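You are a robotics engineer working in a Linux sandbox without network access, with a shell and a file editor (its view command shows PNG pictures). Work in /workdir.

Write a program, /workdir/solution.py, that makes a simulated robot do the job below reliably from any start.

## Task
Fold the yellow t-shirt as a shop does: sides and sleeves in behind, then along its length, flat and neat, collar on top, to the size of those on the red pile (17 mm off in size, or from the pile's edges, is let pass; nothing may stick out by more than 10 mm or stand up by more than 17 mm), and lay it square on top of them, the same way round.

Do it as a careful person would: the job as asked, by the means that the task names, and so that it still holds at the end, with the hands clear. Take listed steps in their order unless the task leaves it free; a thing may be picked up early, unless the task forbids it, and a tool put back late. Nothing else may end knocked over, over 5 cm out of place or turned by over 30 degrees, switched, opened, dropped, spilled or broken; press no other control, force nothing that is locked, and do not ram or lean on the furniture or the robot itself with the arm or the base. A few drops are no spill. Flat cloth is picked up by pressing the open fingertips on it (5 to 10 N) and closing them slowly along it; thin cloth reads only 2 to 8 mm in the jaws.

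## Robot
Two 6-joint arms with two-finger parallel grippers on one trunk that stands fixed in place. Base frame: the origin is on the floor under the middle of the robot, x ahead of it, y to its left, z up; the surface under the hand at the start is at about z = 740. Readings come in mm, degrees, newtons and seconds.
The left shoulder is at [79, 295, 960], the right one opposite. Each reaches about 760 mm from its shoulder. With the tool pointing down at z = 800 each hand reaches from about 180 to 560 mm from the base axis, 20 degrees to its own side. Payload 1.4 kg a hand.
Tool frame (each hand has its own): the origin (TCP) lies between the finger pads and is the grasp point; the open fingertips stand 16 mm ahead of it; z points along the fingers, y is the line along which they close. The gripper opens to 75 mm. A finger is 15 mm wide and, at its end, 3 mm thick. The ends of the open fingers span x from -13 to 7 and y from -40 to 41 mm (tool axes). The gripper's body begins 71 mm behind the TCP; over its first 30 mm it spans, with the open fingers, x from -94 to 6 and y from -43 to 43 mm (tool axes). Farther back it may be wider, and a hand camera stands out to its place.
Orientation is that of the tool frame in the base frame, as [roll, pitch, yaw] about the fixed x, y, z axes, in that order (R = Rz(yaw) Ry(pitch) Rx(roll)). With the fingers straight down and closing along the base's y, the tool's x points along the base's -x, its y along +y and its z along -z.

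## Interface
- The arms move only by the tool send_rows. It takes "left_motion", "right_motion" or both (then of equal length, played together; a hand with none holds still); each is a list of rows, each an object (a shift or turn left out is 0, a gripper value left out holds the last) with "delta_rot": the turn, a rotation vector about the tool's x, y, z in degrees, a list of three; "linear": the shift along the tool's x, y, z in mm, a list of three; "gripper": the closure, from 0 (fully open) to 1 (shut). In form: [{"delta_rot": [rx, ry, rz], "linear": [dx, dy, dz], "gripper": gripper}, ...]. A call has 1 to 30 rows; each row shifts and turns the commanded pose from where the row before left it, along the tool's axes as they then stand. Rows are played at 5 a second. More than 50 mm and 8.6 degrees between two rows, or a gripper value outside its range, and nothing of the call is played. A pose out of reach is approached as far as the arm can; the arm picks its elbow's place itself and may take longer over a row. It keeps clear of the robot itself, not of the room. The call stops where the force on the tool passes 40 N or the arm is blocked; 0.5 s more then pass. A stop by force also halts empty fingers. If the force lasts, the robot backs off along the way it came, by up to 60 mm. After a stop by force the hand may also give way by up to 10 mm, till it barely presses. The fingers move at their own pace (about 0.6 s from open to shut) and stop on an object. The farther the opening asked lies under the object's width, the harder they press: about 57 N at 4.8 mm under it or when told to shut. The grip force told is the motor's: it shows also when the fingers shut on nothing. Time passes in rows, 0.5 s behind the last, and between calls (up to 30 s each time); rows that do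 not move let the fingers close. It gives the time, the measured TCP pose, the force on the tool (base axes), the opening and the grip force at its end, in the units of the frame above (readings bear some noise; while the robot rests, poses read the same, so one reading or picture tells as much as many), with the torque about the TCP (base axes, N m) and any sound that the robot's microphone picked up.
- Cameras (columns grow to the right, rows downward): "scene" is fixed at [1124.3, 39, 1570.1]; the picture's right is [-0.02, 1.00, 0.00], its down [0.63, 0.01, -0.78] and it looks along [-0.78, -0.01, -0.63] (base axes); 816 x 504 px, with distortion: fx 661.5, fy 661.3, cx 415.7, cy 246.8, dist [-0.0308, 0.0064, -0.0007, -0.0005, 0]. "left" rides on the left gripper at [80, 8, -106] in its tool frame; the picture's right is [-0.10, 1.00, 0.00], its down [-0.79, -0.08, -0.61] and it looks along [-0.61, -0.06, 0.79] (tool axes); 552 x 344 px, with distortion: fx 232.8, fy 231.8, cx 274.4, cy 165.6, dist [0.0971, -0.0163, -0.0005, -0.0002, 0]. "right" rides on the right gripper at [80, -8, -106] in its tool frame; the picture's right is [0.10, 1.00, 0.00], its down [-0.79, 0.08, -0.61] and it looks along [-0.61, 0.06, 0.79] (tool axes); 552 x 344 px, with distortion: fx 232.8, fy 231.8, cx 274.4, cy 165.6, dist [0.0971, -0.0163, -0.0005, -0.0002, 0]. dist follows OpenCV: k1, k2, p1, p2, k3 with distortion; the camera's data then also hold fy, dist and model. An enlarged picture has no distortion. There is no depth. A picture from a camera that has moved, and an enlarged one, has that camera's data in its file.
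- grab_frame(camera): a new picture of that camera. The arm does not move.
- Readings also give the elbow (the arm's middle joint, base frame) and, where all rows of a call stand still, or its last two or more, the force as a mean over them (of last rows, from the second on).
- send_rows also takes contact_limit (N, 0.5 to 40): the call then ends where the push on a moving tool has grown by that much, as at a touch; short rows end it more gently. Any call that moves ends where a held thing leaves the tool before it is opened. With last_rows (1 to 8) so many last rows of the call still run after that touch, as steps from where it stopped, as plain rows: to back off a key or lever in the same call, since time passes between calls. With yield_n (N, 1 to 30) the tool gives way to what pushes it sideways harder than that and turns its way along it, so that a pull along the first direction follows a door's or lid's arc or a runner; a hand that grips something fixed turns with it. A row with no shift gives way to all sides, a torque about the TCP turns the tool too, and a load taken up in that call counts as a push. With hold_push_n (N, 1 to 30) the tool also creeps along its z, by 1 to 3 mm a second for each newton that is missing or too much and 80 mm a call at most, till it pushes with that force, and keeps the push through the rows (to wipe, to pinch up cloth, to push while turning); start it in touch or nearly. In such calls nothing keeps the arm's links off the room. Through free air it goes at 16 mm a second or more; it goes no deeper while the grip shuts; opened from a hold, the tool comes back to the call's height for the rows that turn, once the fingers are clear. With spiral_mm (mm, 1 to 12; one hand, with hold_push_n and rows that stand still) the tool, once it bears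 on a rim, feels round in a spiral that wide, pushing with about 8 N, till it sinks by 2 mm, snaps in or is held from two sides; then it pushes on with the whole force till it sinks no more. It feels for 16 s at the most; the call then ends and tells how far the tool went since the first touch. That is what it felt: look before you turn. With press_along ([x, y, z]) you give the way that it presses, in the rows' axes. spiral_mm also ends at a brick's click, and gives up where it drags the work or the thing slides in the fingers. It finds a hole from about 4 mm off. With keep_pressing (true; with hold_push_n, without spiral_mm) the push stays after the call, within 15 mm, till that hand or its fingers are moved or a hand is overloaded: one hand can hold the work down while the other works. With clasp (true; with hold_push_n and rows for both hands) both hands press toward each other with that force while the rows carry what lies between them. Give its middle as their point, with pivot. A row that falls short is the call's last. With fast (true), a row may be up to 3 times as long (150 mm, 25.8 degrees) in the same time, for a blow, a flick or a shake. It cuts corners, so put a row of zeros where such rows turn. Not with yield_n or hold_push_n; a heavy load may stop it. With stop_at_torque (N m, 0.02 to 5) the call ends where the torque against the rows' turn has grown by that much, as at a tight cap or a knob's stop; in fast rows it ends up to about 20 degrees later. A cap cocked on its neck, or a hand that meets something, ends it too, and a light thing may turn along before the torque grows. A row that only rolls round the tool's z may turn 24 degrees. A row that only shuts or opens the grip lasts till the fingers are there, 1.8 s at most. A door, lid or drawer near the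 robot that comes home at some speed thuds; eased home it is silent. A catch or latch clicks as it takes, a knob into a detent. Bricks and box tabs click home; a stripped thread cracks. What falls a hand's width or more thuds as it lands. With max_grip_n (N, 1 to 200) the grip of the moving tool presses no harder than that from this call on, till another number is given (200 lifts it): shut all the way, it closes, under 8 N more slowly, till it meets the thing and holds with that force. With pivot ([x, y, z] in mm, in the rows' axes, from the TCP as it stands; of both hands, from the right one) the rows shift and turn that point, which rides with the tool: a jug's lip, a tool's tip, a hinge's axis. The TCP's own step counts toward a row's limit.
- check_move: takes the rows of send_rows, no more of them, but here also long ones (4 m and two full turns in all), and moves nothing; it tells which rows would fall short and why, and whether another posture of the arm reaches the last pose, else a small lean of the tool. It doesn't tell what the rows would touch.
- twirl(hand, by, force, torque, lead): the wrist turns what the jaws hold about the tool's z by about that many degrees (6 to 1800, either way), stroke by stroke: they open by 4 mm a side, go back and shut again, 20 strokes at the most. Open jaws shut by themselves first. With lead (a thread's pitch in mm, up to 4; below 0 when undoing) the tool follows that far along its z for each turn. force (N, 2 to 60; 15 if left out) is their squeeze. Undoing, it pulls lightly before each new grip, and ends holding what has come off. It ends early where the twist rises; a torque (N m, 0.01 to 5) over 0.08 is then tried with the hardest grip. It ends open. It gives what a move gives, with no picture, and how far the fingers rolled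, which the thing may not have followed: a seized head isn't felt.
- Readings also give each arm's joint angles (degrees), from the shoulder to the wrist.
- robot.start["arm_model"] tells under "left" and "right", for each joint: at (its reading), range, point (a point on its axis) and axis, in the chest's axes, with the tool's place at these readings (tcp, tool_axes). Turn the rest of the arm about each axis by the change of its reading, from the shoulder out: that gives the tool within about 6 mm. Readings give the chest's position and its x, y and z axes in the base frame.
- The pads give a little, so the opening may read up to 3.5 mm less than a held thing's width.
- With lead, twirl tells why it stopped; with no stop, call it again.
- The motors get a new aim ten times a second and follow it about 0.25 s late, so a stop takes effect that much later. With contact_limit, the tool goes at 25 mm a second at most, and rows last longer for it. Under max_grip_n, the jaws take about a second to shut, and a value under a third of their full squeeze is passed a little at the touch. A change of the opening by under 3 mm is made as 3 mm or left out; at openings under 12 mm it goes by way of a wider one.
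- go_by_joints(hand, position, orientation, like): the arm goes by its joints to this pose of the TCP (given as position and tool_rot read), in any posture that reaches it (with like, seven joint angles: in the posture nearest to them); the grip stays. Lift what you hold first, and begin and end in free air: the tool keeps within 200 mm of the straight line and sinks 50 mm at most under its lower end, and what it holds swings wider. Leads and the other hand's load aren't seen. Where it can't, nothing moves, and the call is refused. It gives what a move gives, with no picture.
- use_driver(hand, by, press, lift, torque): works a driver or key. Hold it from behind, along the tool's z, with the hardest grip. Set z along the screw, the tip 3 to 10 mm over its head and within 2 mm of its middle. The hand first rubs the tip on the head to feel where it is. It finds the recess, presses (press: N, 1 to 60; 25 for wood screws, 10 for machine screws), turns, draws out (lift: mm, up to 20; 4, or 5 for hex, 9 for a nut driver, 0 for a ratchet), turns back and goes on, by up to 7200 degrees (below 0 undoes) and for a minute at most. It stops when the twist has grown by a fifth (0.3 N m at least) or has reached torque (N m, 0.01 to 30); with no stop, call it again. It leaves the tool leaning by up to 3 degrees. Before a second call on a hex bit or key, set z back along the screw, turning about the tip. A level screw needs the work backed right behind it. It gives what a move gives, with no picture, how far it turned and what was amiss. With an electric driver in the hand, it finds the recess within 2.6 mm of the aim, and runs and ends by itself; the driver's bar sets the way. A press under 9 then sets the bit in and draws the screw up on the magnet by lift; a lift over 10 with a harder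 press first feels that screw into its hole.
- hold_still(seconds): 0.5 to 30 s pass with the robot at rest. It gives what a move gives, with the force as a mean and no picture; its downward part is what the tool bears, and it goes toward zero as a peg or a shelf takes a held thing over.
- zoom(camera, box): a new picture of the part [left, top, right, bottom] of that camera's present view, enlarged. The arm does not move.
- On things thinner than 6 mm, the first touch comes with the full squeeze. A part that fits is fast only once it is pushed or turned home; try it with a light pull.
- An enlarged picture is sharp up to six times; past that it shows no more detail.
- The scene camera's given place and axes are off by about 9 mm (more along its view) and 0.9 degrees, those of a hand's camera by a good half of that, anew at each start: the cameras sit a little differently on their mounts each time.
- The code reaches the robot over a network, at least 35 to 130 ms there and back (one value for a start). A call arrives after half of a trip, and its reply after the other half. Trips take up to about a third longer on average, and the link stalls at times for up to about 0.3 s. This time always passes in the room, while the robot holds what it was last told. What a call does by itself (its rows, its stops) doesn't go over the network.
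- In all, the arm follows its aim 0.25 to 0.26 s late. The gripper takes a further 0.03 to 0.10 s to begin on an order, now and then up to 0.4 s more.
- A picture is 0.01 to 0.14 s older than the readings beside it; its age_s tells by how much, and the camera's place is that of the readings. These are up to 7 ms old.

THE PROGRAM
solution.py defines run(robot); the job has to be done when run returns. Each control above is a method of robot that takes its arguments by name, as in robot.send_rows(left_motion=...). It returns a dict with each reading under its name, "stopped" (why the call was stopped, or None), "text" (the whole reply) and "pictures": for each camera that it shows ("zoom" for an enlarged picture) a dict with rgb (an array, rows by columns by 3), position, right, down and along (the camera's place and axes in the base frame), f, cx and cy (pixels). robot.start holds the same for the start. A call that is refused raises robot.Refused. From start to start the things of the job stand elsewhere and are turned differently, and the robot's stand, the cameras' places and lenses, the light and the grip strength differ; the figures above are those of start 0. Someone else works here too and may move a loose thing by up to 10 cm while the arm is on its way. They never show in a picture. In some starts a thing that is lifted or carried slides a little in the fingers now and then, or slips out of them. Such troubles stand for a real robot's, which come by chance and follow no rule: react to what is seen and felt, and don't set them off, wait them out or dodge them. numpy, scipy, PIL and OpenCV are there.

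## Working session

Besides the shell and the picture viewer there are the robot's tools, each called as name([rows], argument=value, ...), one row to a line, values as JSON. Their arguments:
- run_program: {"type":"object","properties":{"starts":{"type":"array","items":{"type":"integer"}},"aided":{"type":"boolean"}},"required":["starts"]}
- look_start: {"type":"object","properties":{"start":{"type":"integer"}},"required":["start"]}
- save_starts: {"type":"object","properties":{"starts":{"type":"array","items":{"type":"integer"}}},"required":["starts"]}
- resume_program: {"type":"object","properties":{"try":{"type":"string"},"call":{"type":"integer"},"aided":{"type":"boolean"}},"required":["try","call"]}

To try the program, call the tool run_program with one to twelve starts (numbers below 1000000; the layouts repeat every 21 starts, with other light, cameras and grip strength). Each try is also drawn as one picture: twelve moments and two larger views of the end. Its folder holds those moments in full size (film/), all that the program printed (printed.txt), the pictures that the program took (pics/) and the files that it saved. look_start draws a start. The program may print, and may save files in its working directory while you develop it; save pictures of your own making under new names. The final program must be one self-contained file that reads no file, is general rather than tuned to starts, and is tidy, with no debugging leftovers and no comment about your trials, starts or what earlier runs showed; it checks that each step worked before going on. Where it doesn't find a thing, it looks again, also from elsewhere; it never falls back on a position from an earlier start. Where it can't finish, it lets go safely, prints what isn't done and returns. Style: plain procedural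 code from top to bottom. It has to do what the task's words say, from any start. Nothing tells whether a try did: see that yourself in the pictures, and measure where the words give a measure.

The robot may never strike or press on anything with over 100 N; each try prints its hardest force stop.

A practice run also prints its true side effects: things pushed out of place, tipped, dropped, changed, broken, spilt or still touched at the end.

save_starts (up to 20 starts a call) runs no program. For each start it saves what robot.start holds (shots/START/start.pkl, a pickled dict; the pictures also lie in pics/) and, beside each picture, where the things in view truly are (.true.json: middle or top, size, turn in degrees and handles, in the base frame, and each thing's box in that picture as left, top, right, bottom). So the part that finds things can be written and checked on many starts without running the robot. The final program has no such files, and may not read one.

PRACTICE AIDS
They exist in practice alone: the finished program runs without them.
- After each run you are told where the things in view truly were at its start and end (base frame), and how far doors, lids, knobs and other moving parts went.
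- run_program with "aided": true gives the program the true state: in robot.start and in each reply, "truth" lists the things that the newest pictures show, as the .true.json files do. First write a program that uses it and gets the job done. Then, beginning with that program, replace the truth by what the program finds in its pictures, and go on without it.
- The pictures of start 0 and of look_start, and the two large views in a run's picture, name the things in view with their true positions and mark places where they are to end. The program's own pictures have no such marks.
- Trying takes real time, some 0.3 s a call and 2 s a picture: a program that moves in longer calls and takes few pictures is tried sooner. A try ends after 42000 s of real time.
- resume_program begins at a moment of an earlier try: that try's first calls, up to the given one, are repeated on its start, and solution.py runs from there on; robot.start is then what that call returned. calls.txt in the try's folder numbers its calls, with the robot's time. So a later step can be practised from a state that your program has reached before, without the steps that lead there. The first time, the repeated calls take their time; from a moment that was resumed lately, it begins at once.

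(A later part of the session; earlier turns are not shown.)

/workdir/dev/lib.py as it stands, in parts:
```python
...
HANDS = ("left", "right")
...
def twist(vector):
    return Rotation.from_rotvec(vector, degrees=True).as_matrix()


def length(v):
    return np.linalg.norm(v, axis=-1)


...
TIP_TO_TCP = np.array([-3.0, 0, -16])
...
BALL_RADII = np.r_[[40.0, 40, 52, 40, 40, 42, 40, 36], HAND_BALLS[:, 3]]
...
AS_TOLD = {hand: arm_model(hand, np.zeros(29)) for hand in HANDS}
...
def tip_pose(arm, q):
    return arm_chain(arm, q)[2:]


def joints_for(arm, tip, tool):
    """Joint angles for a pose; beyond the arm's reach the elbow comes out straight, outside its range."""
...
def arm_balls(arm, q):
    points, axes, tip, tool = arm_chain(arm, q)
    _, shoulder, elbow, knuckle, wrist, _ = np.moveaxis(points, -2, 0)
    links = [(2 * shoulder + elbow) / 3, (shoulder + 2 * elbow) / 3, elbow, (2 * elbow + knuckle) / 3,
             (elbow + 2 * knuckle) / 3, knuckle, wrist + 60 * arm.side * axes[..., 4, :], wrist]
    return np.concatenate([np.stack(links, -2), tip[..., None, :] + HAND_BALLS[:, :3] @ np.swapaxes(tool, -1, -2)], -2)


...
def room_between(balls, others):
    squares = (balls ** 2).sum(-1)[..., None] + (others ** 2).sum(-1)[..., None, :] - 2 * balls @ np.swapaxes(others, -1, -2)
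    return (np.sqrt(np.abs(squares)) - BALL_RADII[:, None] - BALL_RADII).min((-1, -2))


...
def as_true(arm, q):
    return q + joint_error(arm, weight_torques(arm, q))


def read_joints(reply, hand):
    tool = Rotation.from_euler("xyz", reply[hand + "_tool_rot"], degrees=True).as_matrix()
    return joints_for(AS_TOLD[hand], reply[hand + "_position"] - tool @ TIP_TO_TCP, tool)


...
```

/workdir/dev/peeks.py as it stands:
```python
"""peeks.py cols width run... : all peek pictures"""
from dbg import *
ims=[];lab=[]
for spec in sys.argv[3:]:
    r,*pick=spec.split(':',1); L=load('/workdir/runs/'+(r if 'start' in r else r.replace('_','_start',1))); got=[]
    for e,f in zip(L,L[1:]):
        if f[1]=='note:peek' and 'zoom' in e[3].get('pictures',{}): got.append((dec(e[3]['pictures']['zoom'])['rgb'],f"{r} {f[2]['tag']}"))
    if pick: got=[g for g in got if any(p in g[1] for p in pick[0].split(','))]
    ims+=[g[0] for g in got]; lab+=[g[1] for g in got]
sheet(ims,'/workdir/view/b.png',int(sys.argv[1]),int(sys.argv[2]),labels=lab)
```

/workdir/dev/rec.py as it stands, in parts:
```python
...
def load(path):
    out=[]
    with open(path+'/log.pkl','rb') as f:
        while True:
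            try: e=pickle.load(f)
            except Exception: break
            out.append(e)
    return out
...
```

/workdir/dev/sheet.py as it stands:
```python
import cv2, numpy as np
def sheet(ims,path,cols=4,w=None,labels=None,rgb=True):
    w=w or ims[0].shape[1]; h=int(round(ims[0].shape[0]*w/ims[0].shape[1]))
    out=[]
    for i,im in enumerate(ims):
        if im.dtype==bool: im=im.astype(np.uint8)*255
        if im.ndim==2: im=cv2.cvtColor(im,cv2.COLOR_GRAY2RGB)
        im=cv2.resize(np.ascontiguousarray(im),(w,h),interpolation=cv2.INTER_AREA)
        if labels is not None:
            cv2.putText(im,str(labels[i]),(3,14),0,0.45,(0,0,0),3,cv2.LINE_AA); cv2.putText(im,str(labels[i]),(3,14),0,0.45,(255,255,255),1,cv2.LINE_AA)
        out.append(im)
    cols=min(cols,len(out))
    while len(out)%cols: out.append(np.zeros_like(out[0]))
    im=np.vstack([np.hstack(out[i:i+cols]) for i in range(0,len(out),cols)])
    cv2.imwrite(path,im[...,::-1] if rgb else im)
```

```bash
cd /workdir; cat > dev/both.sh <<'E'
#!/bin/sh
cd /workdir; python3 -c "
import cv2,numpy as np
a=cv2.imread('view/a.png');b=cv2.imread('view/b.png');W=max(a.shape[1],b.shape[1])
cv2.imwrite('view/c.png',np.vstack([np.pad(x,((0,0),(0,W-x.shape[1]),(0,0))) for x in(a,b)]))"
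E
chmod +x dev/both.sh; grep -v '^  #' runs/012_start12/printed.txt | sed -E "s/'corners.*'top_z'/top_z/; s/'own_corners.*//" | cut -c1-330; dev/py dev/peeks.py 4 480 012_12:strip,slid,pack,climb,pile,turned,length; dev/py dev/show.py 012 k=1: cols=5 size=480 res=1.25; dev/both.sh
```

```text
wall start 23:19:27
variant 0
LOOK before area 115428 {'name': 'yellow t-shirt', 'centre': [507.0, 23.0, 745.0], top_z: 769.0, 
  plan right strain 1.1 [335.8   9.  739.5] jaws -66 -> [533.2 -20.9 757.5] back lean 2 side 25
  plan left strain 1.1 [413.8 247.2 740.7] jaws -41 -> [529.1 229.8 757.5] back lean -0 side -0
  got right [ 0.9 -3.9  1.9] 3.8
  got left [ 0.5 -0.4  0.2] 1.9
  laid right [3.3 1.6 8.6]
  laid left [2.8 2.3 2.8]
  ok True
LOOK side area 62388 {'name': 'yellow t-shirt', 'centre': [503.0, 4.0, 749.0], top_z: 786.0, 
STRIP [496.6   2.8 256.3] [397.8 156.2]
  slide strain 1.1119965380511756
  slid right [-4.2  0.2 -1.3] way [ 0.3 -1.   0. ] twist 0.138998341178204 [5.3, 2.4, 0.1]
  slid left [-6.1 -4.9 -4.7] way [ 0.3 -1.   0. ] twist -0.3194850597496097 [-6.6, 5.5, 2.4]
LOOK slid area 75480 {'name': 'yellow t-shirt', 'centre': [469.0, -44.0, 748.0], top_z: 787.0, 
STRIP [479.9 -42.4 221.1] [432.5 176.2]
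  plan right strain 1.7 [ 384.4 -222.5  740.7] jaws 47 -> [684.3  39.6 761.5] back lean -44 side -9
  plan left strain 1.7 [294.3 -90.1 741.9] jaws -63 -> [565.1 146.6 761.5] back lean 10 side -23
  got right [-1.4  3.3  0.9] 3.1
  got left [0.  1.9 0.1] 3.6
  laid right [16.5  7.2 41.7]
  laid left [ 1.  -1.5  6.1]
  ok True
LOOK length area 45092 {'name': 'yellow t-shirt', 'centre': [591.0, 62.0, 753.0], top_z: 779.0, 
PACK [600.2  68.2 409.1] [243.8 192.1]
  climb right 0.6241922755043812
  got [-2.2  6.8  2.3] 6.1
  laid [6.7 7.7 2.9] 5.0
LOOK on pile area 44024 {'name': 'yellow t-shirt', 'centre': [440.0, -397.0, 787.0], top_z: 814.0, 
ON [ 442.3 -410.4   48.8] (245.36154174804688, 208.88021850585938) [{'name': 'folded red t-shirt', 'centre': [447.0, -470.0, 771.0], 'size': [189.0, 229.0, 21.0], 'yaw': -78.0, 'tilt': 0, 'foot_top_z': [761.0, 782.0]}]
  slide strain 0.12733004339438617
  slid right [ 5.3  2.3 -1.2] way [0.9 0.5 0. ] twist 0.22323795540752492 [-4.9, 1.4, 0.7]
LOOK turned area 42024 {'name': 'yellow t-shirt', 'centre': [441.0, -396.0, 786.0], top_z: 815.0, 
END [{'name': 'folded red t-shirt', 'centre': [447.0, -470.0, 771.0], 'size': [189.0, 229.0, 21.0], 'yaw': -78.0, 'tilt': 0, 'foot_top_z': [761.0, 782.0]}]
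PLACED [-13.8   0.7] 40.55940012251719 [228.2 194.4]
cpu 7.302226862 23:33:25
                                                                                                                                                                                                                                                                                                                                          
```

View /workdir/view/c.png

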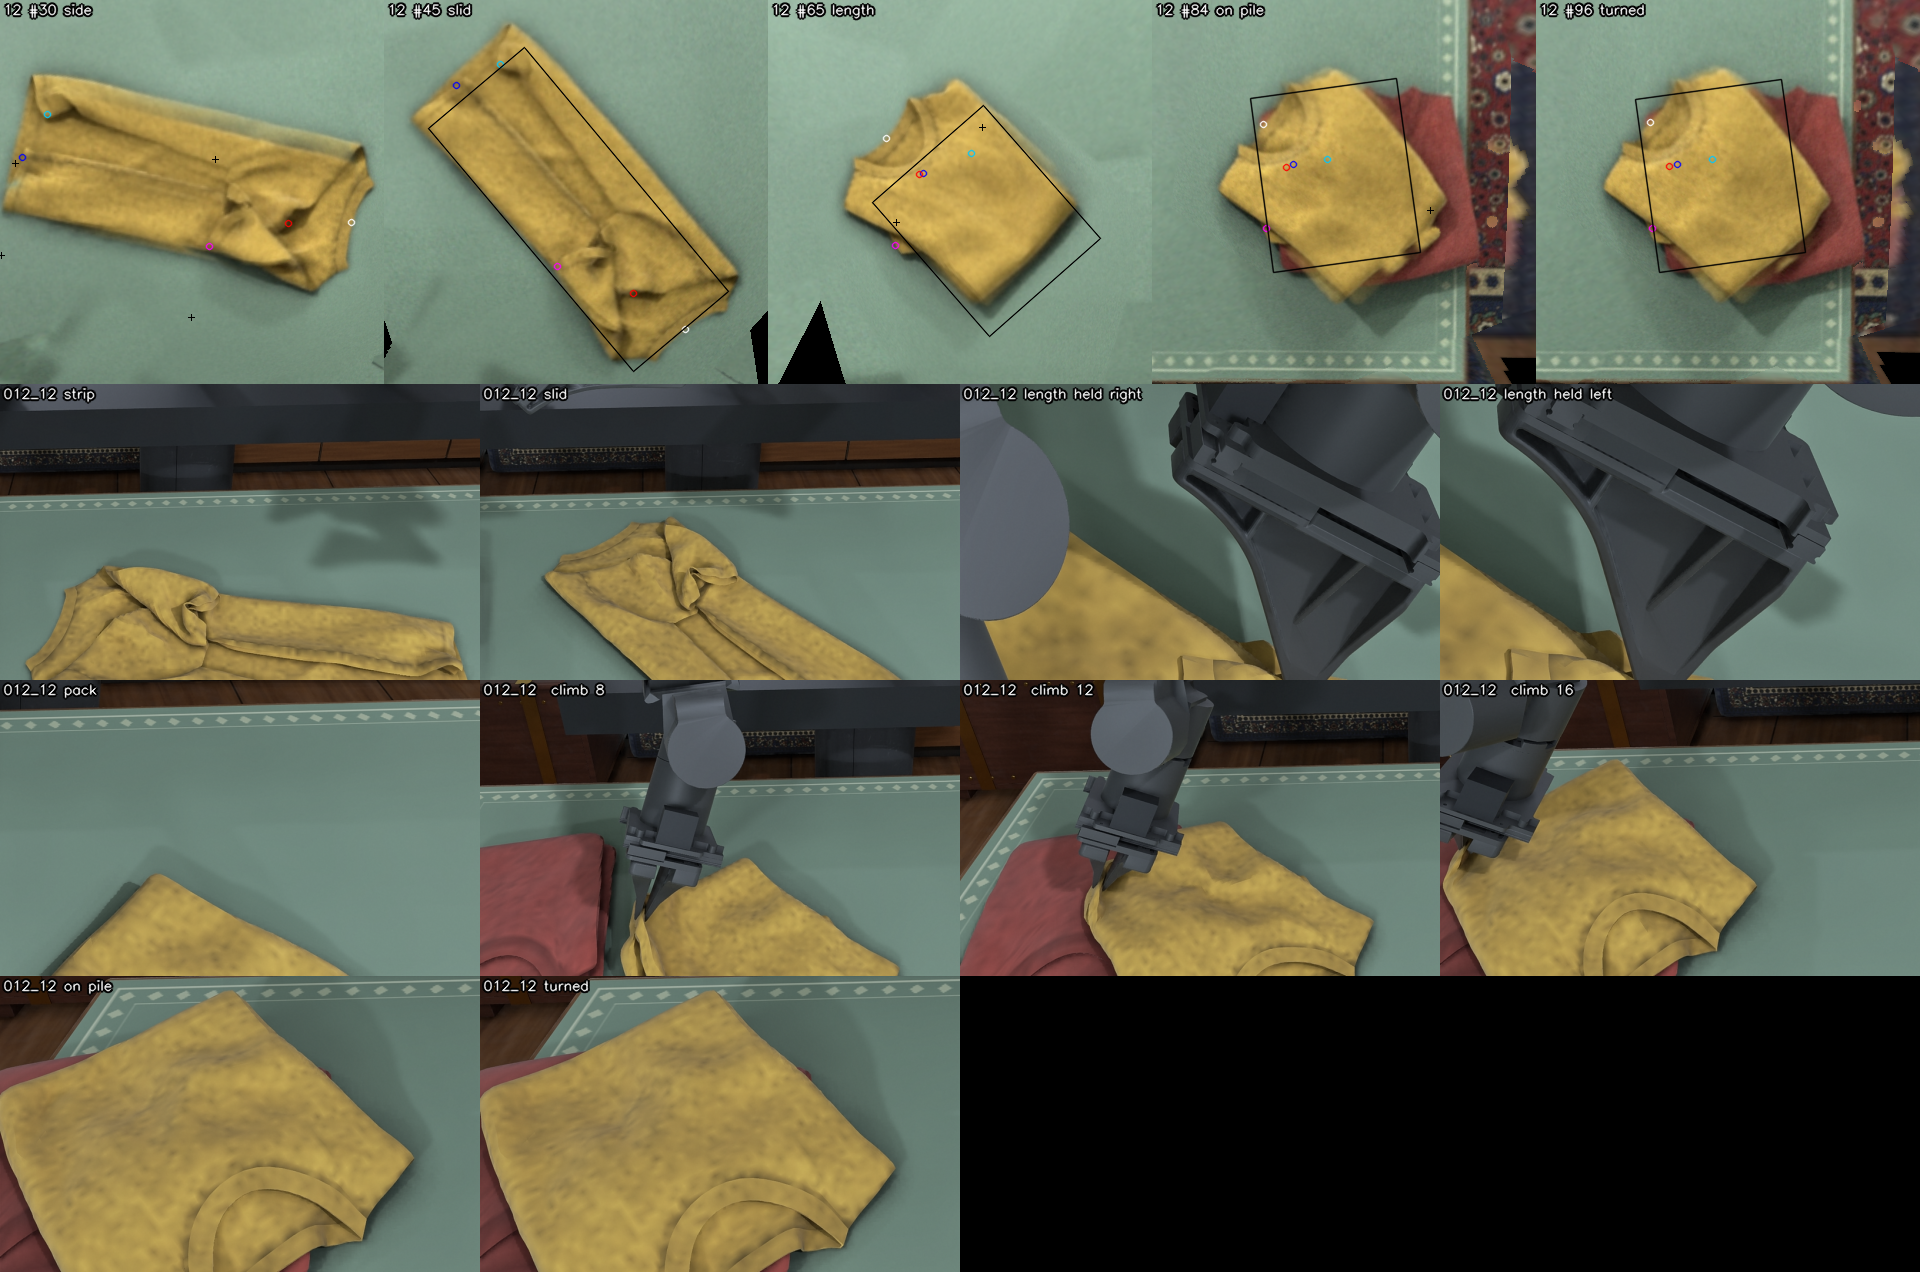

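```bash
cd /workdir; grep '^  #' runs/012_start12/printed.txt | cut -c1-300; dev/py dev/t_scene.py 4 h 012_12:1:100
```

```text
  #1 go_by_joints t=214.4 real=3/3 L [297.0, 74.7, 963.9] F[-0.1, 0.6, 0.6] w75.0 R [478.8, -97.0, 1088.7] F[-2.9, -0.2, -1.7] w74.5 
  #2 go_by_joints t=215.2 real=2/5 L [297.2, 74.6, 964.0] F[0.0, 0.1, 0.1] w75.0 R [478.6, -96.7, 1089.0] F[-0.2, 0.3, -0.3] w74.5 
  #3 send_rows t=218.8 real=8/14 L [415.2, 135.9, 1136.3] F[-0.4, 1.4, -1.4] w75.0 R [479.6, -96.3, 1086.5] F[-0.6, 0.9, 0.9] w74.5 
  #7 send_rows t=223.1 real=9/26 L [288.8, 146.3, 1099.8] F[3.1, 1.4, 3.7] w75.0 R [481.9, -161.8, 1224.9] F[4.4, 2.3, 6.3] w74.5 
  #10 send_rows t=225.9 real=5/33 L [411.1, 247.6, 890.1] F[-5.8, 1.8, 0.0] w23.9 R [334.2, 24.4, 896.0] F[-5.5, -5.5, -1.0] w23.9 
  #11 send_rows t=228.5 real=31/64 L [412.7, 245.2, 757.5] F[0.2, -0.4, 9.1] w1.9 R [330.9, 24.5, 763.6] F[0.5, -1.5, 7.2] w3.8 
  #14 send_rows t=231.1 real=41/112 L [531.5, 231.7, 777.4] F[-10.5, 0.1, 0.0] w1.9 R [534.7, -21.0, 791.5] F[-5.3, -1.1, 2.6] w3.8 
  #20 send_rows t=233.9 real=38/165 L [543.0, 229.1, 871.4] F[-0.5, -0.8, -0.9] w29.8 R [532.6, -40.5, 857.1] F[-14.0, -3.5, -6.5] w29.6 
  #21 send_rows t=236.1 real=10/175 L [372.6, 223.8, 1096.1] F[3.9, 1.6, 2.6] w75.0 R [479.6, -97.8, 1082.8] F[4.3, 0.6, 0.9] w75.0 
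  #25 send_rows t=239.6 real=7/186 L [463.9, 101.8, 1077.7] F[-3.8, -0.7, -2.4] w75.0 R [436.2, -165.4, 1109.1] F[0.9, 0.3, 0.9] w75.0 
  #28 send_rows t=241.4 real=4/192 L [570.5, 242.8, 1067.0] F[4.5, 1.0, 1.6] w75.0 R [427.3, -138.6, 1094.8] F[-0.5, -1.4, -1.2] w75.0 
  #32 send_rows t=243.9 real=4/200 L [525.6, 131.3, 894.9] F[9.6, -3.4, 0.1] w75.0 R [465.1, -117.9, 897.5] F[-3.0, -1.5, -0.6] w75.0 
  #33 send_rows t=246.3 real=27/227 L [556.5, 35.1, 764.3] F[-6.6, 5.5, 2.4] w75.0 R [354.7, -111.9, 765.0] F[5.3, 2.4, 0.1] w75.0 
  #36 send_rows t=247.8 real=20/251 L [521.7, 25.3, 906.1] F[8.7, -3.2, 1.0] w75.0 R [350.0, -120.6, 906.2] F[-5.1, -3.5, -1.1] w75.0  left hand out of reach, approached as far as the arm can: row 4 (row 4: the arm would meet the other arm; short by 33.0 mm and 0.0 degrees) right hand out of reach, 
  #37 send_rows t=250.2 real=5/257 L [573.4, 231.3, 1052.1] F[-8.0, -2.0, -3.1] w75.0 R [475.4, -165.8, 1225.8] F[-2.2, -1.2, -3.7] w75.0 
  #38 go_by_joints t=251.0 real=2/259 L [572.5, 240.5, 1058.9] F[-2.5, -1.4, -2.3] w75.0 R [475.2, -166.0, 1225.8] F[0.3, -1.8, -0.7] w75.0 
  #39 go_by_joints t=251.9 real=2/261 L [572.5, 240.4, 1059.1] F[0.8, 0.5, 0.1] w75.0 R [479.7, -163.4, 1233.2] F[-3.1, -2.5, -4.2] w75.0 
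  #43 send_rows t=255.9 real=8/272 L [465.6, 100.5, 1073.8] F[-6.9, -0.1, -3.2] w75.0 R [479.9, -96.2, 1088.0] F[-4.4, 0.7, -1.8] w75.0 
  #47 send_rows t=259.7 real=7/283 L [293.8, -92.9, 896.2] F[-3.3, 4.4, -0.3] w26.5 R [386.8, -217.7, 891.1] F[4.0, 1.0, 0.1] w26.7 
  #48 send_rows t=262.9 real=63/345 L [294.4, -94.5, 762.9] F[0.6, -1.0, 9.7] w3.6 R [383.8, -213.7, 763.3] F[-0.5, 0.0, 9.0] w3.1 
  #51 send_rows t=266.8 real=78/429 L [561.4, 144.9, 785.5] F[1.1, -1.3, 1.6] w3.4 R [681.8, 45.9, 840.6] F[-10.2, -5.1, 3.2] w2.9 
  #56 send_rows t=269.3 real=38/481 L [571.8, 153.9, 773.2] F[1.6, -1.3, 0.4] w30.2 R [696.2, 57.2, 832.7] F[-7.3, -3.6, 0.9] w30.0 stopped in row 7 (right hand): the force on the tool passed its limit at 40 N (the readings are from after the stop); the commanded pose is now the measured one
  #57 send_rows t=273.1 real=30/511 L [571.0, 243.2, 1061.9] F[-8.2, -2.6, -2.4] w75.0 R [484.0, -89.2, 1092.2] F[1.4, -0.2, 1.3] w74.5 
  #58 go_by_joints t=273.9 real=1/512 L [571.7, 242.4, 1064.3] F[-2.4, -1.1, -1.6] w75.0 R [484.0, -89.1, 1092.3] F[4.2, -0.2, 3.6] w74.5 
  #59 go_by_joints t=274.7 real=1/514 L [571.7, 242.4, 1064.4] F[-1.9, -0.1, -0.7] w75.0 R [480.9, -95.6, 1081.8] F[0.8, 0.3, 0.4] w74.5 
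  #63 send_rows t=279.1 real=7/524 L [535.8, 136.1, 1191.4] F[1.2, -0.4, 0.9] w75.0 R [514.2, -70.1, 1161.5] F[5.9, 2.1, 3.6] w74.5 
  #67 send_rows t=283.0 real=6/533 L [200.4, 505.8, 1083.3] F[-1.2, -3.1, -2.6] w35.9 R [578.5, -47.7, 905.1] F[-5.8, -2.1, -0.9] w35.7 
  #68 send_rows t=285.7 real=30/563 L [200.3, 505.8, 1083.3] F[0.2, 0.2, -0.7] w35.9 R [576.7, -41.6, 774.1] F[1.0, 1.1, 8.5] w6.1 
  #70 send_rows t=288.2 real=53/618 L [200.0, 506.0, 1083.3] F[-0.1, -0.6, 0.2] w35.9 R [497.7, -254.2, 822.6] F[4.0, 1.8, -2.8] w5.0 
  #72 send_rows t=289.6 real=34/655 L [199.9, 506.0, 1083.3] F[-0.1, -0.2, 0.0] w35.9 R [462.8, -377.1, 821.4] F[4.0, 1.0, -0.6] w5.0 
  #74 send_rows t=291.1 real=43/702 L [199.9, 506.0, 1083.3] F[0.5, -0.4, 0.2] w35.9 R [421.4, -506.1, 818.8] F[-0.7, 1.0, 2.2] w5.0 
  #77 send_rows t=292.8 real=33/742 L [199.9, 506.0, 1083.4] F[-0.6, 0.1, -0.7] w35.9 R [418.4, -512.4, 982.9] F[-2.7, 0.8, -1.6] w39.9 
  #78 send_rows t=295.0 real=4/746 L [246.4, 89.2, 1120.3] F[-1.8, 0.4, -1.8] w75.0 R [443.7, -420.2, 1119.5] F[0.4, -0.8, 1.1] w75.0 
  #82 send_rows t=298.4 real=6/755 L [504.4, 81.4, 1150.1] F[-5.1, 1.4, -4.2] w75.0 R [464.3, -334.3, 1216.6] F[2.6, -0.4, 3.3] w75.0 
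  #86 send_rows t=302.0 real=5/765 L [199.7, 505.1, 1085.7] F[0.9, 1.1, 1.4] w75.0 R [448.5, -419.7, 946.4] F[-2.2, 0.1, -1.3] w75.0 
  #87 send_rows t=304.3 real=31/795 L [199.8, 505.0, 1085.7] F[0.8, 1.3, 0.7] w75.0 R [470.3, -408.4, 812.0] F[-4.9, 1.4, 0.7] w75.0 
  #89 send_rows t=305.8 real=24/821 L [199.8, 505.0, 1085.6] F[1.0, 0.6, 1.2] w75.0 R [470.6, -409.4, 974.2] F[-3.9, 2.6, -1.7] w75.0 
  #90 send_rows t=308.1 real=4/826 L [244.3, 86.9, 1120.2] F[2.1, -0.5, 3.0] w75.0 R [442.5, -420.2, 1120.0] F[-0.9, -0.8, -1.7] w75.0 
  #94 send_rows t=311.7 real=6/835 L [505.5, 83.6, 1148.1] F[-4.8, 3.1, -4.9] w75.0 R [464.3, -333.8, 1217.2] F[1.6, 0.1, 2.0] w75.0 
```

View /workdir/view/a.png

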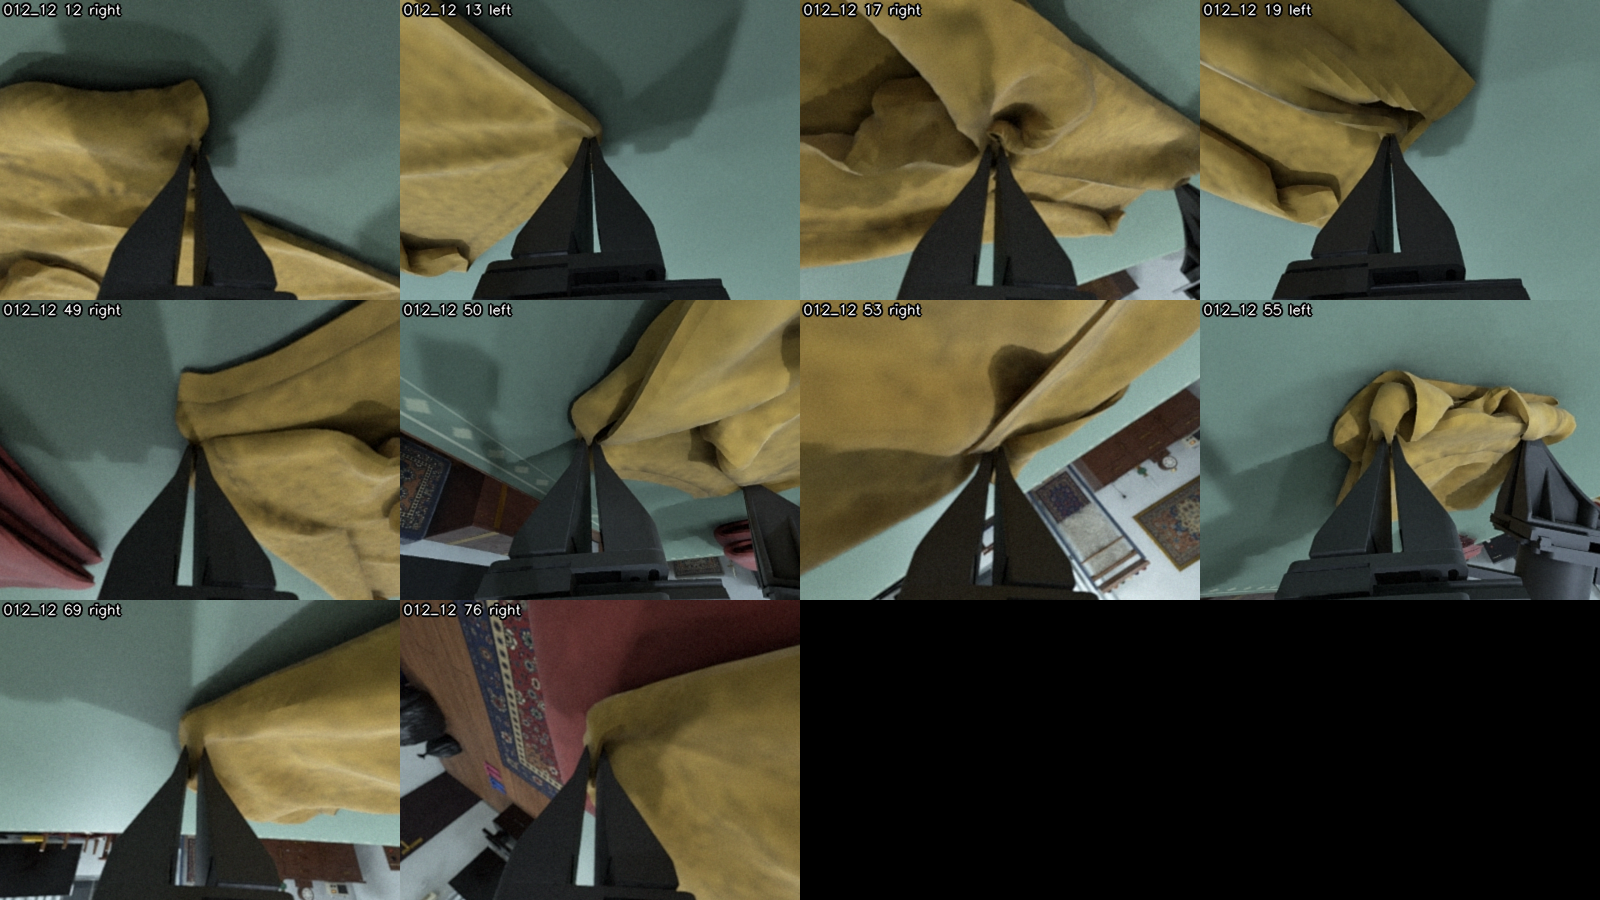

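```bash
cd /workdir/dev; cat > t_gap.py <<'E'
from dbg import *
run=sys.argv[1]; L=load('/workdir/runs/'+run); bot=SimpleNamespace(**[e[2] for e in L if e[1]=='note:look'][0]['bot'])
aim={}
for n,name,k,d in L:
    if name=='go_by_joints': aim[k['hand']]=[np.array(k['position']),Rotation.from_euler('xyz',k['orientation'],degrees=True).as_matrix()]
    if name=='send_rows':
        for h in HANDS:
            for r in k.get(h+'_motion',[]):
                if h in aim:
                    p,R=aim[h]; aim[h]=[p+R@r['linear'],R@twist(r['delta_rot'])]
                    if str(n) in sys.argv[2:]: print('     ',h,joints_for(AS_TOLD[h],aim[h][0]-aim[h][1]@TIP_TO_TCP,aim[h][1]),aim[h][0])
        if str(n) in sys.argv[2:]:
            q={h:as_true(bot.arms[h],read_joints(d,h)) for h in HANDS}; B={h:arm_balls(bot.arms[h],q[h]) for h in HANDS}
            print(n,'between',room_between(B['left'],B['right']),d['text'][:0])
            for h in HANDS: print('  ',h,'read',read_joints(d,h),d[h+'_joint angles'],d[h+'_position'],'floor gaps',B[h][:,2]-BALL_RADII-bot.table_z)
E
./py t_gap.py 012_start12 51 56 20 36; ls ../runs/012_start12/film
```

```text
      left [ 5.4 65.2 51.2 63.4 90.7 40.1] [528.6 229.3 774.7]
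      left [ 5.4 65.7 51.1 62.9 90.7 40.1] [529.1 229.2 770.8]
      left [ 5.5 72.8 37.8 69.1 90.7 40.2] [545.4 226.8 767.1]
      left [ 5.5 76.8 33.2 73.2 90.7 40.2] [535.9 227.4 754.2]
      left [ 5.6 80.9 28.6 77.3 90.7 40.3] [525.3 228.1 741.9]
      left [ 5.6 84.9 24.  81.4 90.7 40.3] [513.6 229.  730.3]
      left [ 5.6 82.1 24.  84.1 90.7 40.3] [512.9 229.1 755. ]
      left [ 5.6 76.2 24.  86.5 90.7 40.3] [521.9 228.3 803.3]
      left [ 5.6 68.2 24.  86.5 90.7 40.3] [539.4 226.8 867.2]
      right [22.7 70.2 43.  49.4 65.5  7.4] [531.7 -22.3 782.3]
      right [22.7 70.9 43.1 48.6 65.5  7.4] [532.1 -22.3 775.5]
      right [21.8 80.  26.4 56.6 65.3  6.5] [548.4 -25.2 768.5]
      right [21.5 82.1 25.6 58.9 65.3  6.1] [537.5 -32.7 751.6]
      right [21.2 84.3 24.8 61.2 65.2  5.8] [526.  -40.4 735.6]
      right [20.9 86.4 24.  63.5 65.2  5.5] [514.  -48.  720.5]
      right [20.8 83.7 24.  66.3 65.2  5.4] [514.1 -48.3 745.2]
      right [20.8 77.8 24.  72.3 65.1  5.4] [510.6 -50.4 798.2]
      right [20.6 69.6 24.  80.4 65.1  5.3] [497.5 -56.4 869.6]
20 between 211.4516027708074 
   left read [ 5.2 69.1 21.2 87.6 90.5 40.1] [5.2, 69.2, 0.0, 21.0, 87.7, 90.5, 40.0] [543.0, 229.1, 871.4] floor gaps [210.7 242.3 261.8 293.2 312.5 329.8 259.9 262.1 215.1 238.1 216.6 196.2 197.6 197.6 199.  152.1]
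   right read [20.6 69.8 26.9 68.2 63.9  5.4] [20.6, 69.9, 0.0, 26.7, 68.3, 63.9, 5.4] [532.6, -40.5, 857.1] floor gaps [204.3 235.3 254.4 276.9 287.4 295.9 235.2 229.2 173.6 200.3 188.2 180.2 155.9 189.7 165.4 128. ]
      left [ 32.4  67.9  49.6  43.7 116.2  51.9] [556.4  35.1 765.3]
      left [ 32.4  65.6  47.3  48.2 116.2  51.9] [556.5  35.4 794.3]
      left [ 33.6  60.7  43.   57.9 116.5  53.1] [544.2  30.3 854.3]
      left [ 39.2  51.9  43.4  69.1 118.1  59.2] [491.    6.3 924.2]
      right [ 31.7  33.8 112.   25.   86.3  -7.2] [ 354.5 -112.2  765.9]
      right [ 31.6  29.8 110.3  30.7  86.3  -7.3] [ 355.  -112.5  795. ]
      right [ 31.5  23.3 104.5  43.   86.3  -7.5] [ 355.9 -113.1  855.2]
      right [31.3 19.  93.9 57.9 86.3 -7.6] [ 356.9 -114.   925.4]
36 between 14.506278762025474 
   left read [ 36.1  54.2  44.   63.9 119.5  56.9] [36.1, 54.2, 0.0, 44.1, 63.9, 119.6, 56.9] [521.7, 25.3, 906.1] floor gaps [230.5 281.9 321.3 340.9 348.4 354.  303.1 289.5 186.8 231.7 251.8 219.5 219.7 258.  258.2 185. ]
   right read [31.  20.1 96.9 56.4 86.3 -8.7] [31.0, 20.1, 0.0, 96.9, 56.3, 86.2, -8.7] [350.0, -120.6, 906.2] floor gaps [256.  338.9 409.8 402.8 383.7 362.7 292.2 294.9 247.3 270.5 249.4 230.  229.1 231.8 230.9 184.7]
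      left [ 56.   45.5  88.8  34.4  71.8 -53.8] [295.3 -81.5 773.3]
      left [ 54.1  40.9  89.   35.6  69.1 -53.8] [305.6 -83.6 807.6]
      left [ 51.8  38.1  88.8  38.6  69.1 -57.6] [320.8 -70.9 827.9]
      left [ 49.5  35.2  88.7  41.6  69.2 -61.3] [334.5 -57.  848.1]
      left [ 45.9  33.7  87.9  43.9  69.3 -64.6] [357.  -38.2 862. ]
      left [ 42.4  32.1  87.1  46.2  69.3 -67.9] [377.7 -17.7 875.8]
      left [ 38.2  32.1  85.9  47.4  69.4 -71.8] [403.9   4.2 881.3]
      left [ 34.1  32.2  84.7  48.6  69.5 -75.7] [428.5  28.2 887. ]
      left [ 30.2  33.9  82.8  48.7  69.6 -78.9] [454.5  49.9 883.7]
      left [ 26.3  35.6  81.   48.8  69.7 -82.2] [479.1  73.8 880.3]
      left [ 23.3  38.2  79.5  47.6  69.8 -86. ] [501.1  92.2 869. ]
      left [ 20.3  40.8  78.   46.5  69.8 -89.8] [521.9 112.2 857.3]
      left [ 18.4  43.9  76.9  44.5  69.9 -91.4] [536.8 124.5 839.8]
      left [ 16.5  46.9  75.8  42.5  69.9 -93.1] [550.5 137.7 821.8]
      left [ 15.9  49.6  76.   39.6  69.9 -93.2] [556.  141.8 800.6]
      left [ 15.3  52.3  76.2  36.7  70.  -93.3] [560.4 146.3 779.4]
      right [ 12.6  24.4 123.3  16.1  88.8  14.8] [ 385.3 -212.2  782.8]
      right [ 12.7  18.8 122.7  18.5  87.3  14.6] [ 394.2 -205.2  815.8]
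      right [ 14.   19.8 115.4  24.6  87.2  16.2] [ 412.  -191.   837.7]
      right [ 15.4  20.7 108.1  30.7  87.1  17.7] [ 426.7 -176.6  861.1]
      right [ 16.8  23.8 100.2  33.6  86.9  21.2] [ 451.7 -155.9  877.3]
      right [18.2 26.9 92.3 36.4 86.7 24.7] [ 474.  -134.6  893.9]
      right [19.6 29.5 88.4 32.2 86.5 26.6] [ 501.6 -110.8  901.3]
      right [21.1 32.1 84.6 27.9 86.2 28.4] [527.  -86.  910.6]
      right [22.3 36.1 81.4 21.6 86.1 29. ] [554.6 -62.1 908.2]
      right [23.5 40.1 78.2 15.2 86.  29.7] [579.4 -37.8 906.8]
      right [24.2 47.2 69.7 14.7 85.9 31.7] [604.3 -16.7 896. ]
      right [25.  54.2 61.3 14.1 85.9 33.6] [625.8   3.7 882.9]
      right [25.2 61.9 51.5 16.  85.7 38.9] [643.4  18.4 864.6]
      right [25.4 69.6 41.7 18.  85.5 44.2] [657.1  31.2 844.4]
      right [25.3 74.1 38.5 16.7 85.3 49.5] [662.8  36.4 821.3]
      right [25.2 78.7 35.2 15.4 85.2 54.8] [667.3  40.6 798. ]
51 between 40.20029700691947 
   left read [ 15.4  51.6  76.2  36.9  69.7 -93.5] [15.4, 51.6, 0.0, 76.2, 36.9, 69.7, -93.4] [561.4, 144.9, 785.5] floor gaps [233.9 288.8 331.6 309.1 274.6 238.2 184.  172.8  92.9 128.8 131.8 112.8  96.7 136.  120.   65.8]
   right read [25.  76.3 34.2 13.1 84.9 54.4] [25.0, 76.3, 0.0, 34.2, 13.1, 84.9, 54.4] [681.8, 45.9, 840.6] floor gaps [194.6 216.  225.4 227.3 217.2 205.2 206.6 164.3  87.3 123.4 136.1 134.2  96.2 165.  127.   88.5]
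      left [ 15.3  52.4  76.1  36.8  69.9 -93.4] [560.7 146.7 779.3]
      left [ 15.2  53.   76.2  36.1  69.9 -93.4] [561.1 147.  774.3]
      left [ 14.9  53.6  75.3  36.5  69.9 -93.8] [563.8 149.3 773.1]
      left [ 14.6  54.2  74.5  36.8  69.8 -94.2] [566.5 151.6 771.8]
      left [ 14.2  54.8  73.6  37.2  69.7 -94.5] [569.1 153.9 770.5]
      left [ 13.9  55.4  72.7  37.6  69.6 -94.9] [571.6 156.3 769.2]
      left [ 12.4  57.6  68.3  40.3  69.3 -96.4] [582.9 166.3 769.3]
      left [ 12.4  57.   68.   41.3  69.3 -96.4] [583.  166.3 775.5]
      left [ 12.4  56.4  67.6  42.3  69.3 -96.4] [583.1 166.4 781.8]
      left [ 12.4  55.9  67.2  43.2  69.3 -96.4] [583.  166.4 788. ]
      left [ 12.4  55.3  66.8  44.2  69.3 -96.4] [582.9 166.4 794.3]
      left [ 12.4  51.6  60.7  53.9  69.3 -96.4] [582.9 166.7 849.3]
      left [ 12.4  51.8  42.1  72.4  69.3 -96.5] [582.7 167.1 929.3]
      right [25.2 79.  34.6 15.7 85.2 54.8] [667.6  40.8 797.8]
      right [25.2 81.9 33.9 13.5 85.2 54.9] [667.7  41.4 774.9]
      right [25.3 85.  31.4 15.5 85.3 54.9] [660.9  39.4 750.3]
      right [25.4 88.2 28.9 17.5 85.4 55. ] [653.1  36.7 725.9]
      right [25.5 91.3 26.5 19.5 85.4 55.1] [644.2  33.6 701.9]
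      right [25.6 94.4 24.  21.5 85.5 55.1] [634.3  30.  678.3]
      right [26.  94.3 24.  21.6 85.8 55.4] [632.9  33.3 679.3]
      right [26.  90.4 27.9 19.  85.8 55.4] [641.7  37.4 703.6]
      right [26.  86.5 31.8 16.3 85.7 55.4] [649.2  40.8 728.3]
      right [25.9 82.6 35.8 13.6 85.7 55.4] [655.4  43.5 753.3]
      right [25.9 78.7 39.7 10.9 85.7 55.3] [660.1  45.5 778.6]
      right [25.8 69.9 44.7 14.7 85.6 55.3] [654.1  41.3 833.6]
      right [25.6 58.2 49.2 21.9 85.5 55.1] [637.3  30.7 913.4]
56 between 43.298482700475915 
   left read [ 14.1  54.5  73.7  36.7  69.6 -94.7] [14.1, 54.5, 0.0, 73.7, 36.7, 69.6, -94.6] [571.8, 153.9, 773.2] floor gaps [230.4 281.6 320.8 297.8 262.8 225.8 171.4 160.3  80.8 116.5 119.4 100.5  84.3 123.6 107.3  53.5]
   right read [24.9 82.1 28.9  7.1 83.2 56.5] [24.9, 82.1, 0.0, 28.9, 7.1, 83.3, 56.5] [696.2, 57.2, 832.7] floor gaps [185.9 198.5 199.2 200.5 189.7 177.  187.5 141.8  69.6 104.3 117.3 120.4  78.1 151.1 108.8  75.9]
00_213s.png
01_219s.png
02_231s.png
03_231s.png
04_236s.png
05_250s.png
06_267s.png
07_275s.png
08_290s.png
09_295s.png
10_308s.png
11_312s.png
```

```bash
cd /workdir/dev; ./py - <<'E'
from dbg import *
L=load('/workdir/runs/012_start12')
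for n,name,k,d in L:
    if name=='send_rows' and n in (36,51,56): print(n,k['fast'],d['text'],'\n')
E
python3 -c "
import cv2
cv2.imwrite('/workdir/view/a.png',cv2.imread('/workdir/runs/012_start12/film/06_267s.png'))"
```

```text
36 True time_s: 247.8
left_position: [521.7, 25.3, 906.1]
left_tool_rot: [-180.0, 34.1, -154.5]
left_force: [8.7, -3.2, 1.0]
left_ft_torque: [-0.13, 0.03, -0.07]
left_gripper_width: 75.0
left_grip_force: 0.0
left_joint angles: [36.1, 54.2, 0.0, 44.1, 63.9, 119.6, 56.9]
left_elbow: [249.3, 162.0, 1115.1]
left hand out of reach, approached as far as the arm can: row 4 (row 4: the arm would meet the other arm; short by 33.0 mm and 0.0 degrees)
right_position: [350.0, -120.6, 906.2]
right_tool_rot: [177.3, 7.1, -140.2]
right_force: [-5.1, -3.5, -1.1]
right_ft_torque: [0.1, -0.22, 0.13]
right_gripper_width: 75.0
right_grip_force: 0.2
right_joint angles: [31.0, 20.1, 0.0, 96.9, 56.3, 86.2, -8.7]
right_elbow: [154.9, -243.0, 1207.9]
right hand out of reach, approached as far as the arm can: row 4 (row 4: the arm would meet the other arm; short by 23.0 mm and 0.0 degrees)
left joints allow a turn about the tool's z of: [0.0, -60.0]
right joints allow a turn about the tool's z of: [130.0, 0.0]
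chest position: [-0.2, 0.1, 960.1]
chest axes: [[1.0, 0.0, 0.0001], [0.0, 1.0, 0.0], [-0.0001, 0.0, 1.0]] 

51 False time_s: 266.8
left_position: [561.4, 144.9, 785.5]
left_tool_rot: [162.6, 18.5, 65.5]
left_force: [1.1, -1.3, 1.6]
left_ft_torque: [0.08, 0.07, 0.02]
left_gripper_width: 3.4
left_grip_force: 8.5
left_joint angles: [15.4, 51.6, 0.0, 76.2, 36.9, 69.7, -93.4]
left_elbow: [278.9, 239.9, 1123.9]
right_position: [681.8, 45.9, 840.6]
right_tool_rot: [128.0, 26.4, 140.3]
right_force: [-10.2, -5.1, 3.2]
right_ft_torque: [-0.19, 0.03, 0.04]
right_gripper_width: 2.9
right_grip_force: 52.0
right_joint angles: [25.0, 76.3, 0.0, 34.2, 13.1, 84.9, 54.4]
right_elbow: [311.0, -183.0, 1023.2]
left joints allow a turn about the tool's z of: [20.0, -220.0]
right joints allow a turn about the tool's z of: [60.0, -40.0]
chest position: [-0.2, 0.1, 960.1]
chest axes: [[1.0, 0.0, 0.0001], [0.0, 1.0, 0.0], [-0.0001, 0.0, 1.0]] 

56 True time_s: 269.3
left_position: [571.8, 153.9, 773.2]
left_tool_rot: [162.4, 18.3, 65.6]
left_force: [1.6, -1.3, 0.4]
left_ft_torque: [-0.01, 0.03, 0.02]
left_gripper_width: 30.2
left_grip_force: 0.7
left_joint angles: [14.1, 54.5, 0.0, 73.7, 36.7, 69.6, -94.6]
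left_elbow: [288.2, 243.0, 1112.7]
right_position: [696.2, 57.2, 832.7]
right_tool_rot: [121.4, 26.1, 137.6]
right_force: [-7.3, -3.6, 0.9]
right_ft_torque: [0.12, -0.1, 0.0]
right_gripper_width: 30.0
right_grip_force: 0.1
right_joint angles: [24.9, 82.1, 0.0, 28.9, 7.1, 83.3, 56.5]
right_elbow: [314.9, -181.2, 996.2]
left joints allow a turn about the tool's z of: [20.0, -220.0]
right joints allow a turn about the tool's z of: [60.0, -10.0]
chest position: [0.0, 0.1, 960.1]
chest axes: [[1.0, 0.0, -0.0001], [0.0, 1.0, 0.0], [0.0001, 0.0, 1.0]]
stops so far: 1, the hardest at 40 N
stopped in row 7 (right hand): the force on the tool passed its limit at 40 N (the readings are from after the stop); the commanded pose is now the measured one 
```

View /workdir/view/a.png

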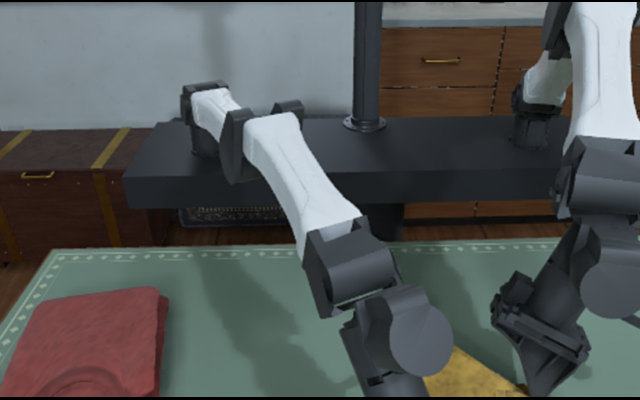

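```bash
cd /workdir/dev; cat > t_track.py <<'E'
from dbg import *
import glob
rows=[]
for path in sorted(sum([glob.glob(f'/workdir/runs/{r}_*') for r in sys.argv[1:]],[])):
    L=load(path); aim={}
    d=L[0][3]
    if 'left_position' in d and d.get('time_s')==0:
        for h in HANDS: aim[h]=[np.array(d[h+'_position']),Rotation.from_euler('xyz',d[h+'_tool_rot'],degrees=True).as_matrix()]
    for n,name,k,d in L:
        if name=='go_by_joints': aim[k['hand']]=[np.array(k['position']),Rotation.from_euler('xyz',k['orientation'],degrees=True).as_matrix()]
        if name=='send_rows':
            for h in HANDS:
                if h not in aim or h+'_motion' not in k: continue
                for r in k[h+'_motion']:
                    p,R=aim[h]; aim[h]=[p+R@r['linear'],R@twist(r['delta_rot'])]
                if d['stopped'] or 'out of reach' in d['text']: del aim[h]; continue
                q=joints_for(AS_TOLD[h],aim[h][0]-aim[h][1]@TIP_TO_TCP,aim[h][1]); e=read_joints(d,h)-q
                tip=tip_pose(AS_TOLD[h],q)[0]
                if tip[2]>745: rows.append((path[-11:],n,h,q,e,d[h+'_position']-aim[h][0],tip,aim[h][0]-p,d[h+'_gripper_width']))
el=np.array([r[3][2] for r in rows]); E=np.array([r[5] for r in rows]); J=np.array([r[4] for r in rows])
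for a,b in zip([24,30,36,42,50,60,80],[30,36,42,50,60,80,180]):
    m=(el>=a)&(el<b); print(a,b,m.sum(),np.percentile(length(E[m]),[50,90,100]) if m.sum() else '',np.abs(J[m]).mean(0) if m.sum() else '')
for r in sorted(rows,key=lambda r:-length(r[5]))[:14]: print(*r)
E
./py t_track.py 010 012
```

```text
24 30 5 [ 6.  28.7 40.5] [0.2 1.2 2.7 3.8 0.4 0.3]
30 36 47 [ 3.6  7.9 45.3] [0.3 1.3 2.4 1.4 0.4 0.3]
36 42 130 [ 3.7  7.1 11.9] [0.2 0.7 1.4 0.8 0.3 0.2]
42 50 202 [ 3.6  7.8 16.8] [0.2 0.6 0.9 0.6 0.3 0.2]
50 60 196 [ 4.1  9.  21.5] [0.2 0.6 0.9 0.6 0.4 0.2]
60 80 469 [ 3.4  7.4 19.4] [0.2 0.4 0.6 0.5 0.3 0.3]
80 180 605 [ 3.3  6.3 15.7] [0.3 0.4 0.5 0.5 0.3 0.3]
012_start12 51 right [25.2 78.7 35.2 15.4 85.2 54.8] [-0.2 -2.4 -0.9 -2.3 -0.3 -0.4] [14.5  5.3 42.6] [675.7  48.7 786.7] [  4.5   4.2 -23.3] 2.9
012_start12 20 right [20.6 69.6 24.  80.4 65.1  5.3] [ -0.1   0.2   2.9 -12.2  -1.2   0.1] [ 35.1  15.9 -12.5] [493.6 -50.4 855. ] [-13.1  -6.   71.4] 29.6
010_start10 116 left [11.  50.5 57.6 27.7 86.1 90.6] [ 0.1 -0.9 -1.4  0.1 -0.7  0.1] [ 3.3 -3.8 20.9] [688.5 117.6 927.6] [-33.5   9.8  79.6] 40.5
010_start12 48 right [ 10.6   6.6  72.3  13.9  64.5 -74.5] [-0.1 -0.9  3.3  0.1 -0.   0.2] [ -1.   -0.9 -19.4] [ 580.1 -164.4 1303.5] [ 0.8 -3.  50.5] 2.1
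010_start10 112 right [  9.5  58.2  66.6  39.4  68.2 -93.3] [ 0.9 -0.8  0.4 -1.8 -2.1 -0.8] [ 4.7 15.8  8.8] [ 601.4 -184.8  757.9] [ 16.7  -8.9 -22.1] 3.0
/010_start8 178 right [17.2 52.3 54.3 29.4 86.1 85. ] [ 0.2 -1.  -0.9 -0.3 -0.1  0. ] [ 2.7  3.5 18. ] [666.7 -50.5 923.5] [-31.9 -14.   79.6] 40.0
010_start10 112 left [11.3 73.5 50.3 12.  86.4 90.9] [ 0.9 -0.1 -0.2  0.5 -2.3 -0. ] [ -6.3 -16.8   3. ] [722.3 107.6 768. ] [ 14.7  -7.1 -21.2] 4.5
/010_start4 105 right [ 59.8  47.6  62.7  27.1  64.4 -76.7] [ 0.5 -1.6  0.4 -1.1  0.3  0.4] [-3.4  4.6 16.7] [345.2 266.  912.6] [  1.7 -45.7  79. ] 40.3
010_start10 110 left [-11.3 -19.8  77.9  79.9  78.7  77.3] [ 0.4 -0.9  1.1  1.6 -3.5 -0.7] [-10.7 -13.   -3. ] [ 333.2  272.1 1200.8] [-66.4 -15.9  43. ] 4.5
/010_start8 224 right [ 27.2  54.6  48.5  32.9  92.7 -75.9] [ 0.1 -1.3 -0.  -0.9 -0.3  0. ] [ 2.   3.4 16.3] [668.1 -48.7 925. ] [-15.9  -7.6  79.9] 39.7
/010_start8 131 right [61.8 49.3 62.7 19.6 85.3 97. ] [-0.1 -0.7 -1.  -0.2  0.1 -0.3] [ 3.1  2.5 15.9] [319.  312.4 933.5] [-14.3 -38.3  79. ] 39.7
/010_start7 191 right [42.  48.8 47.6 38.2 85.9 67.8] [-0.4  1.8 -0.8  0.9  0.2  0.2] [  3.7  -3.  -15.2] [495.4 167.5 975.9] [ 6.1 16.  31. ] 2.8
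/010_start1 260 right [46.9 37.9 73.   9.6 85.1 54.2] [-0.4  0.7  0.7  0.7 -0.1  0.1] [  0.8  -5.5 -15. ] [455.2 200.9 985.1] [-0.1 17.4 31. ] 4.3
/010_start4 123 right [15.8 44.  62.8 33.5 88.   1.5] [-0.1 -1.2 -0.3 -0.8 -0.6  0. ] [ 4.2  2.4 15.2] [ 618.7 -134.   909.4] [-33.8  -9.8  79.5] 39.6
```

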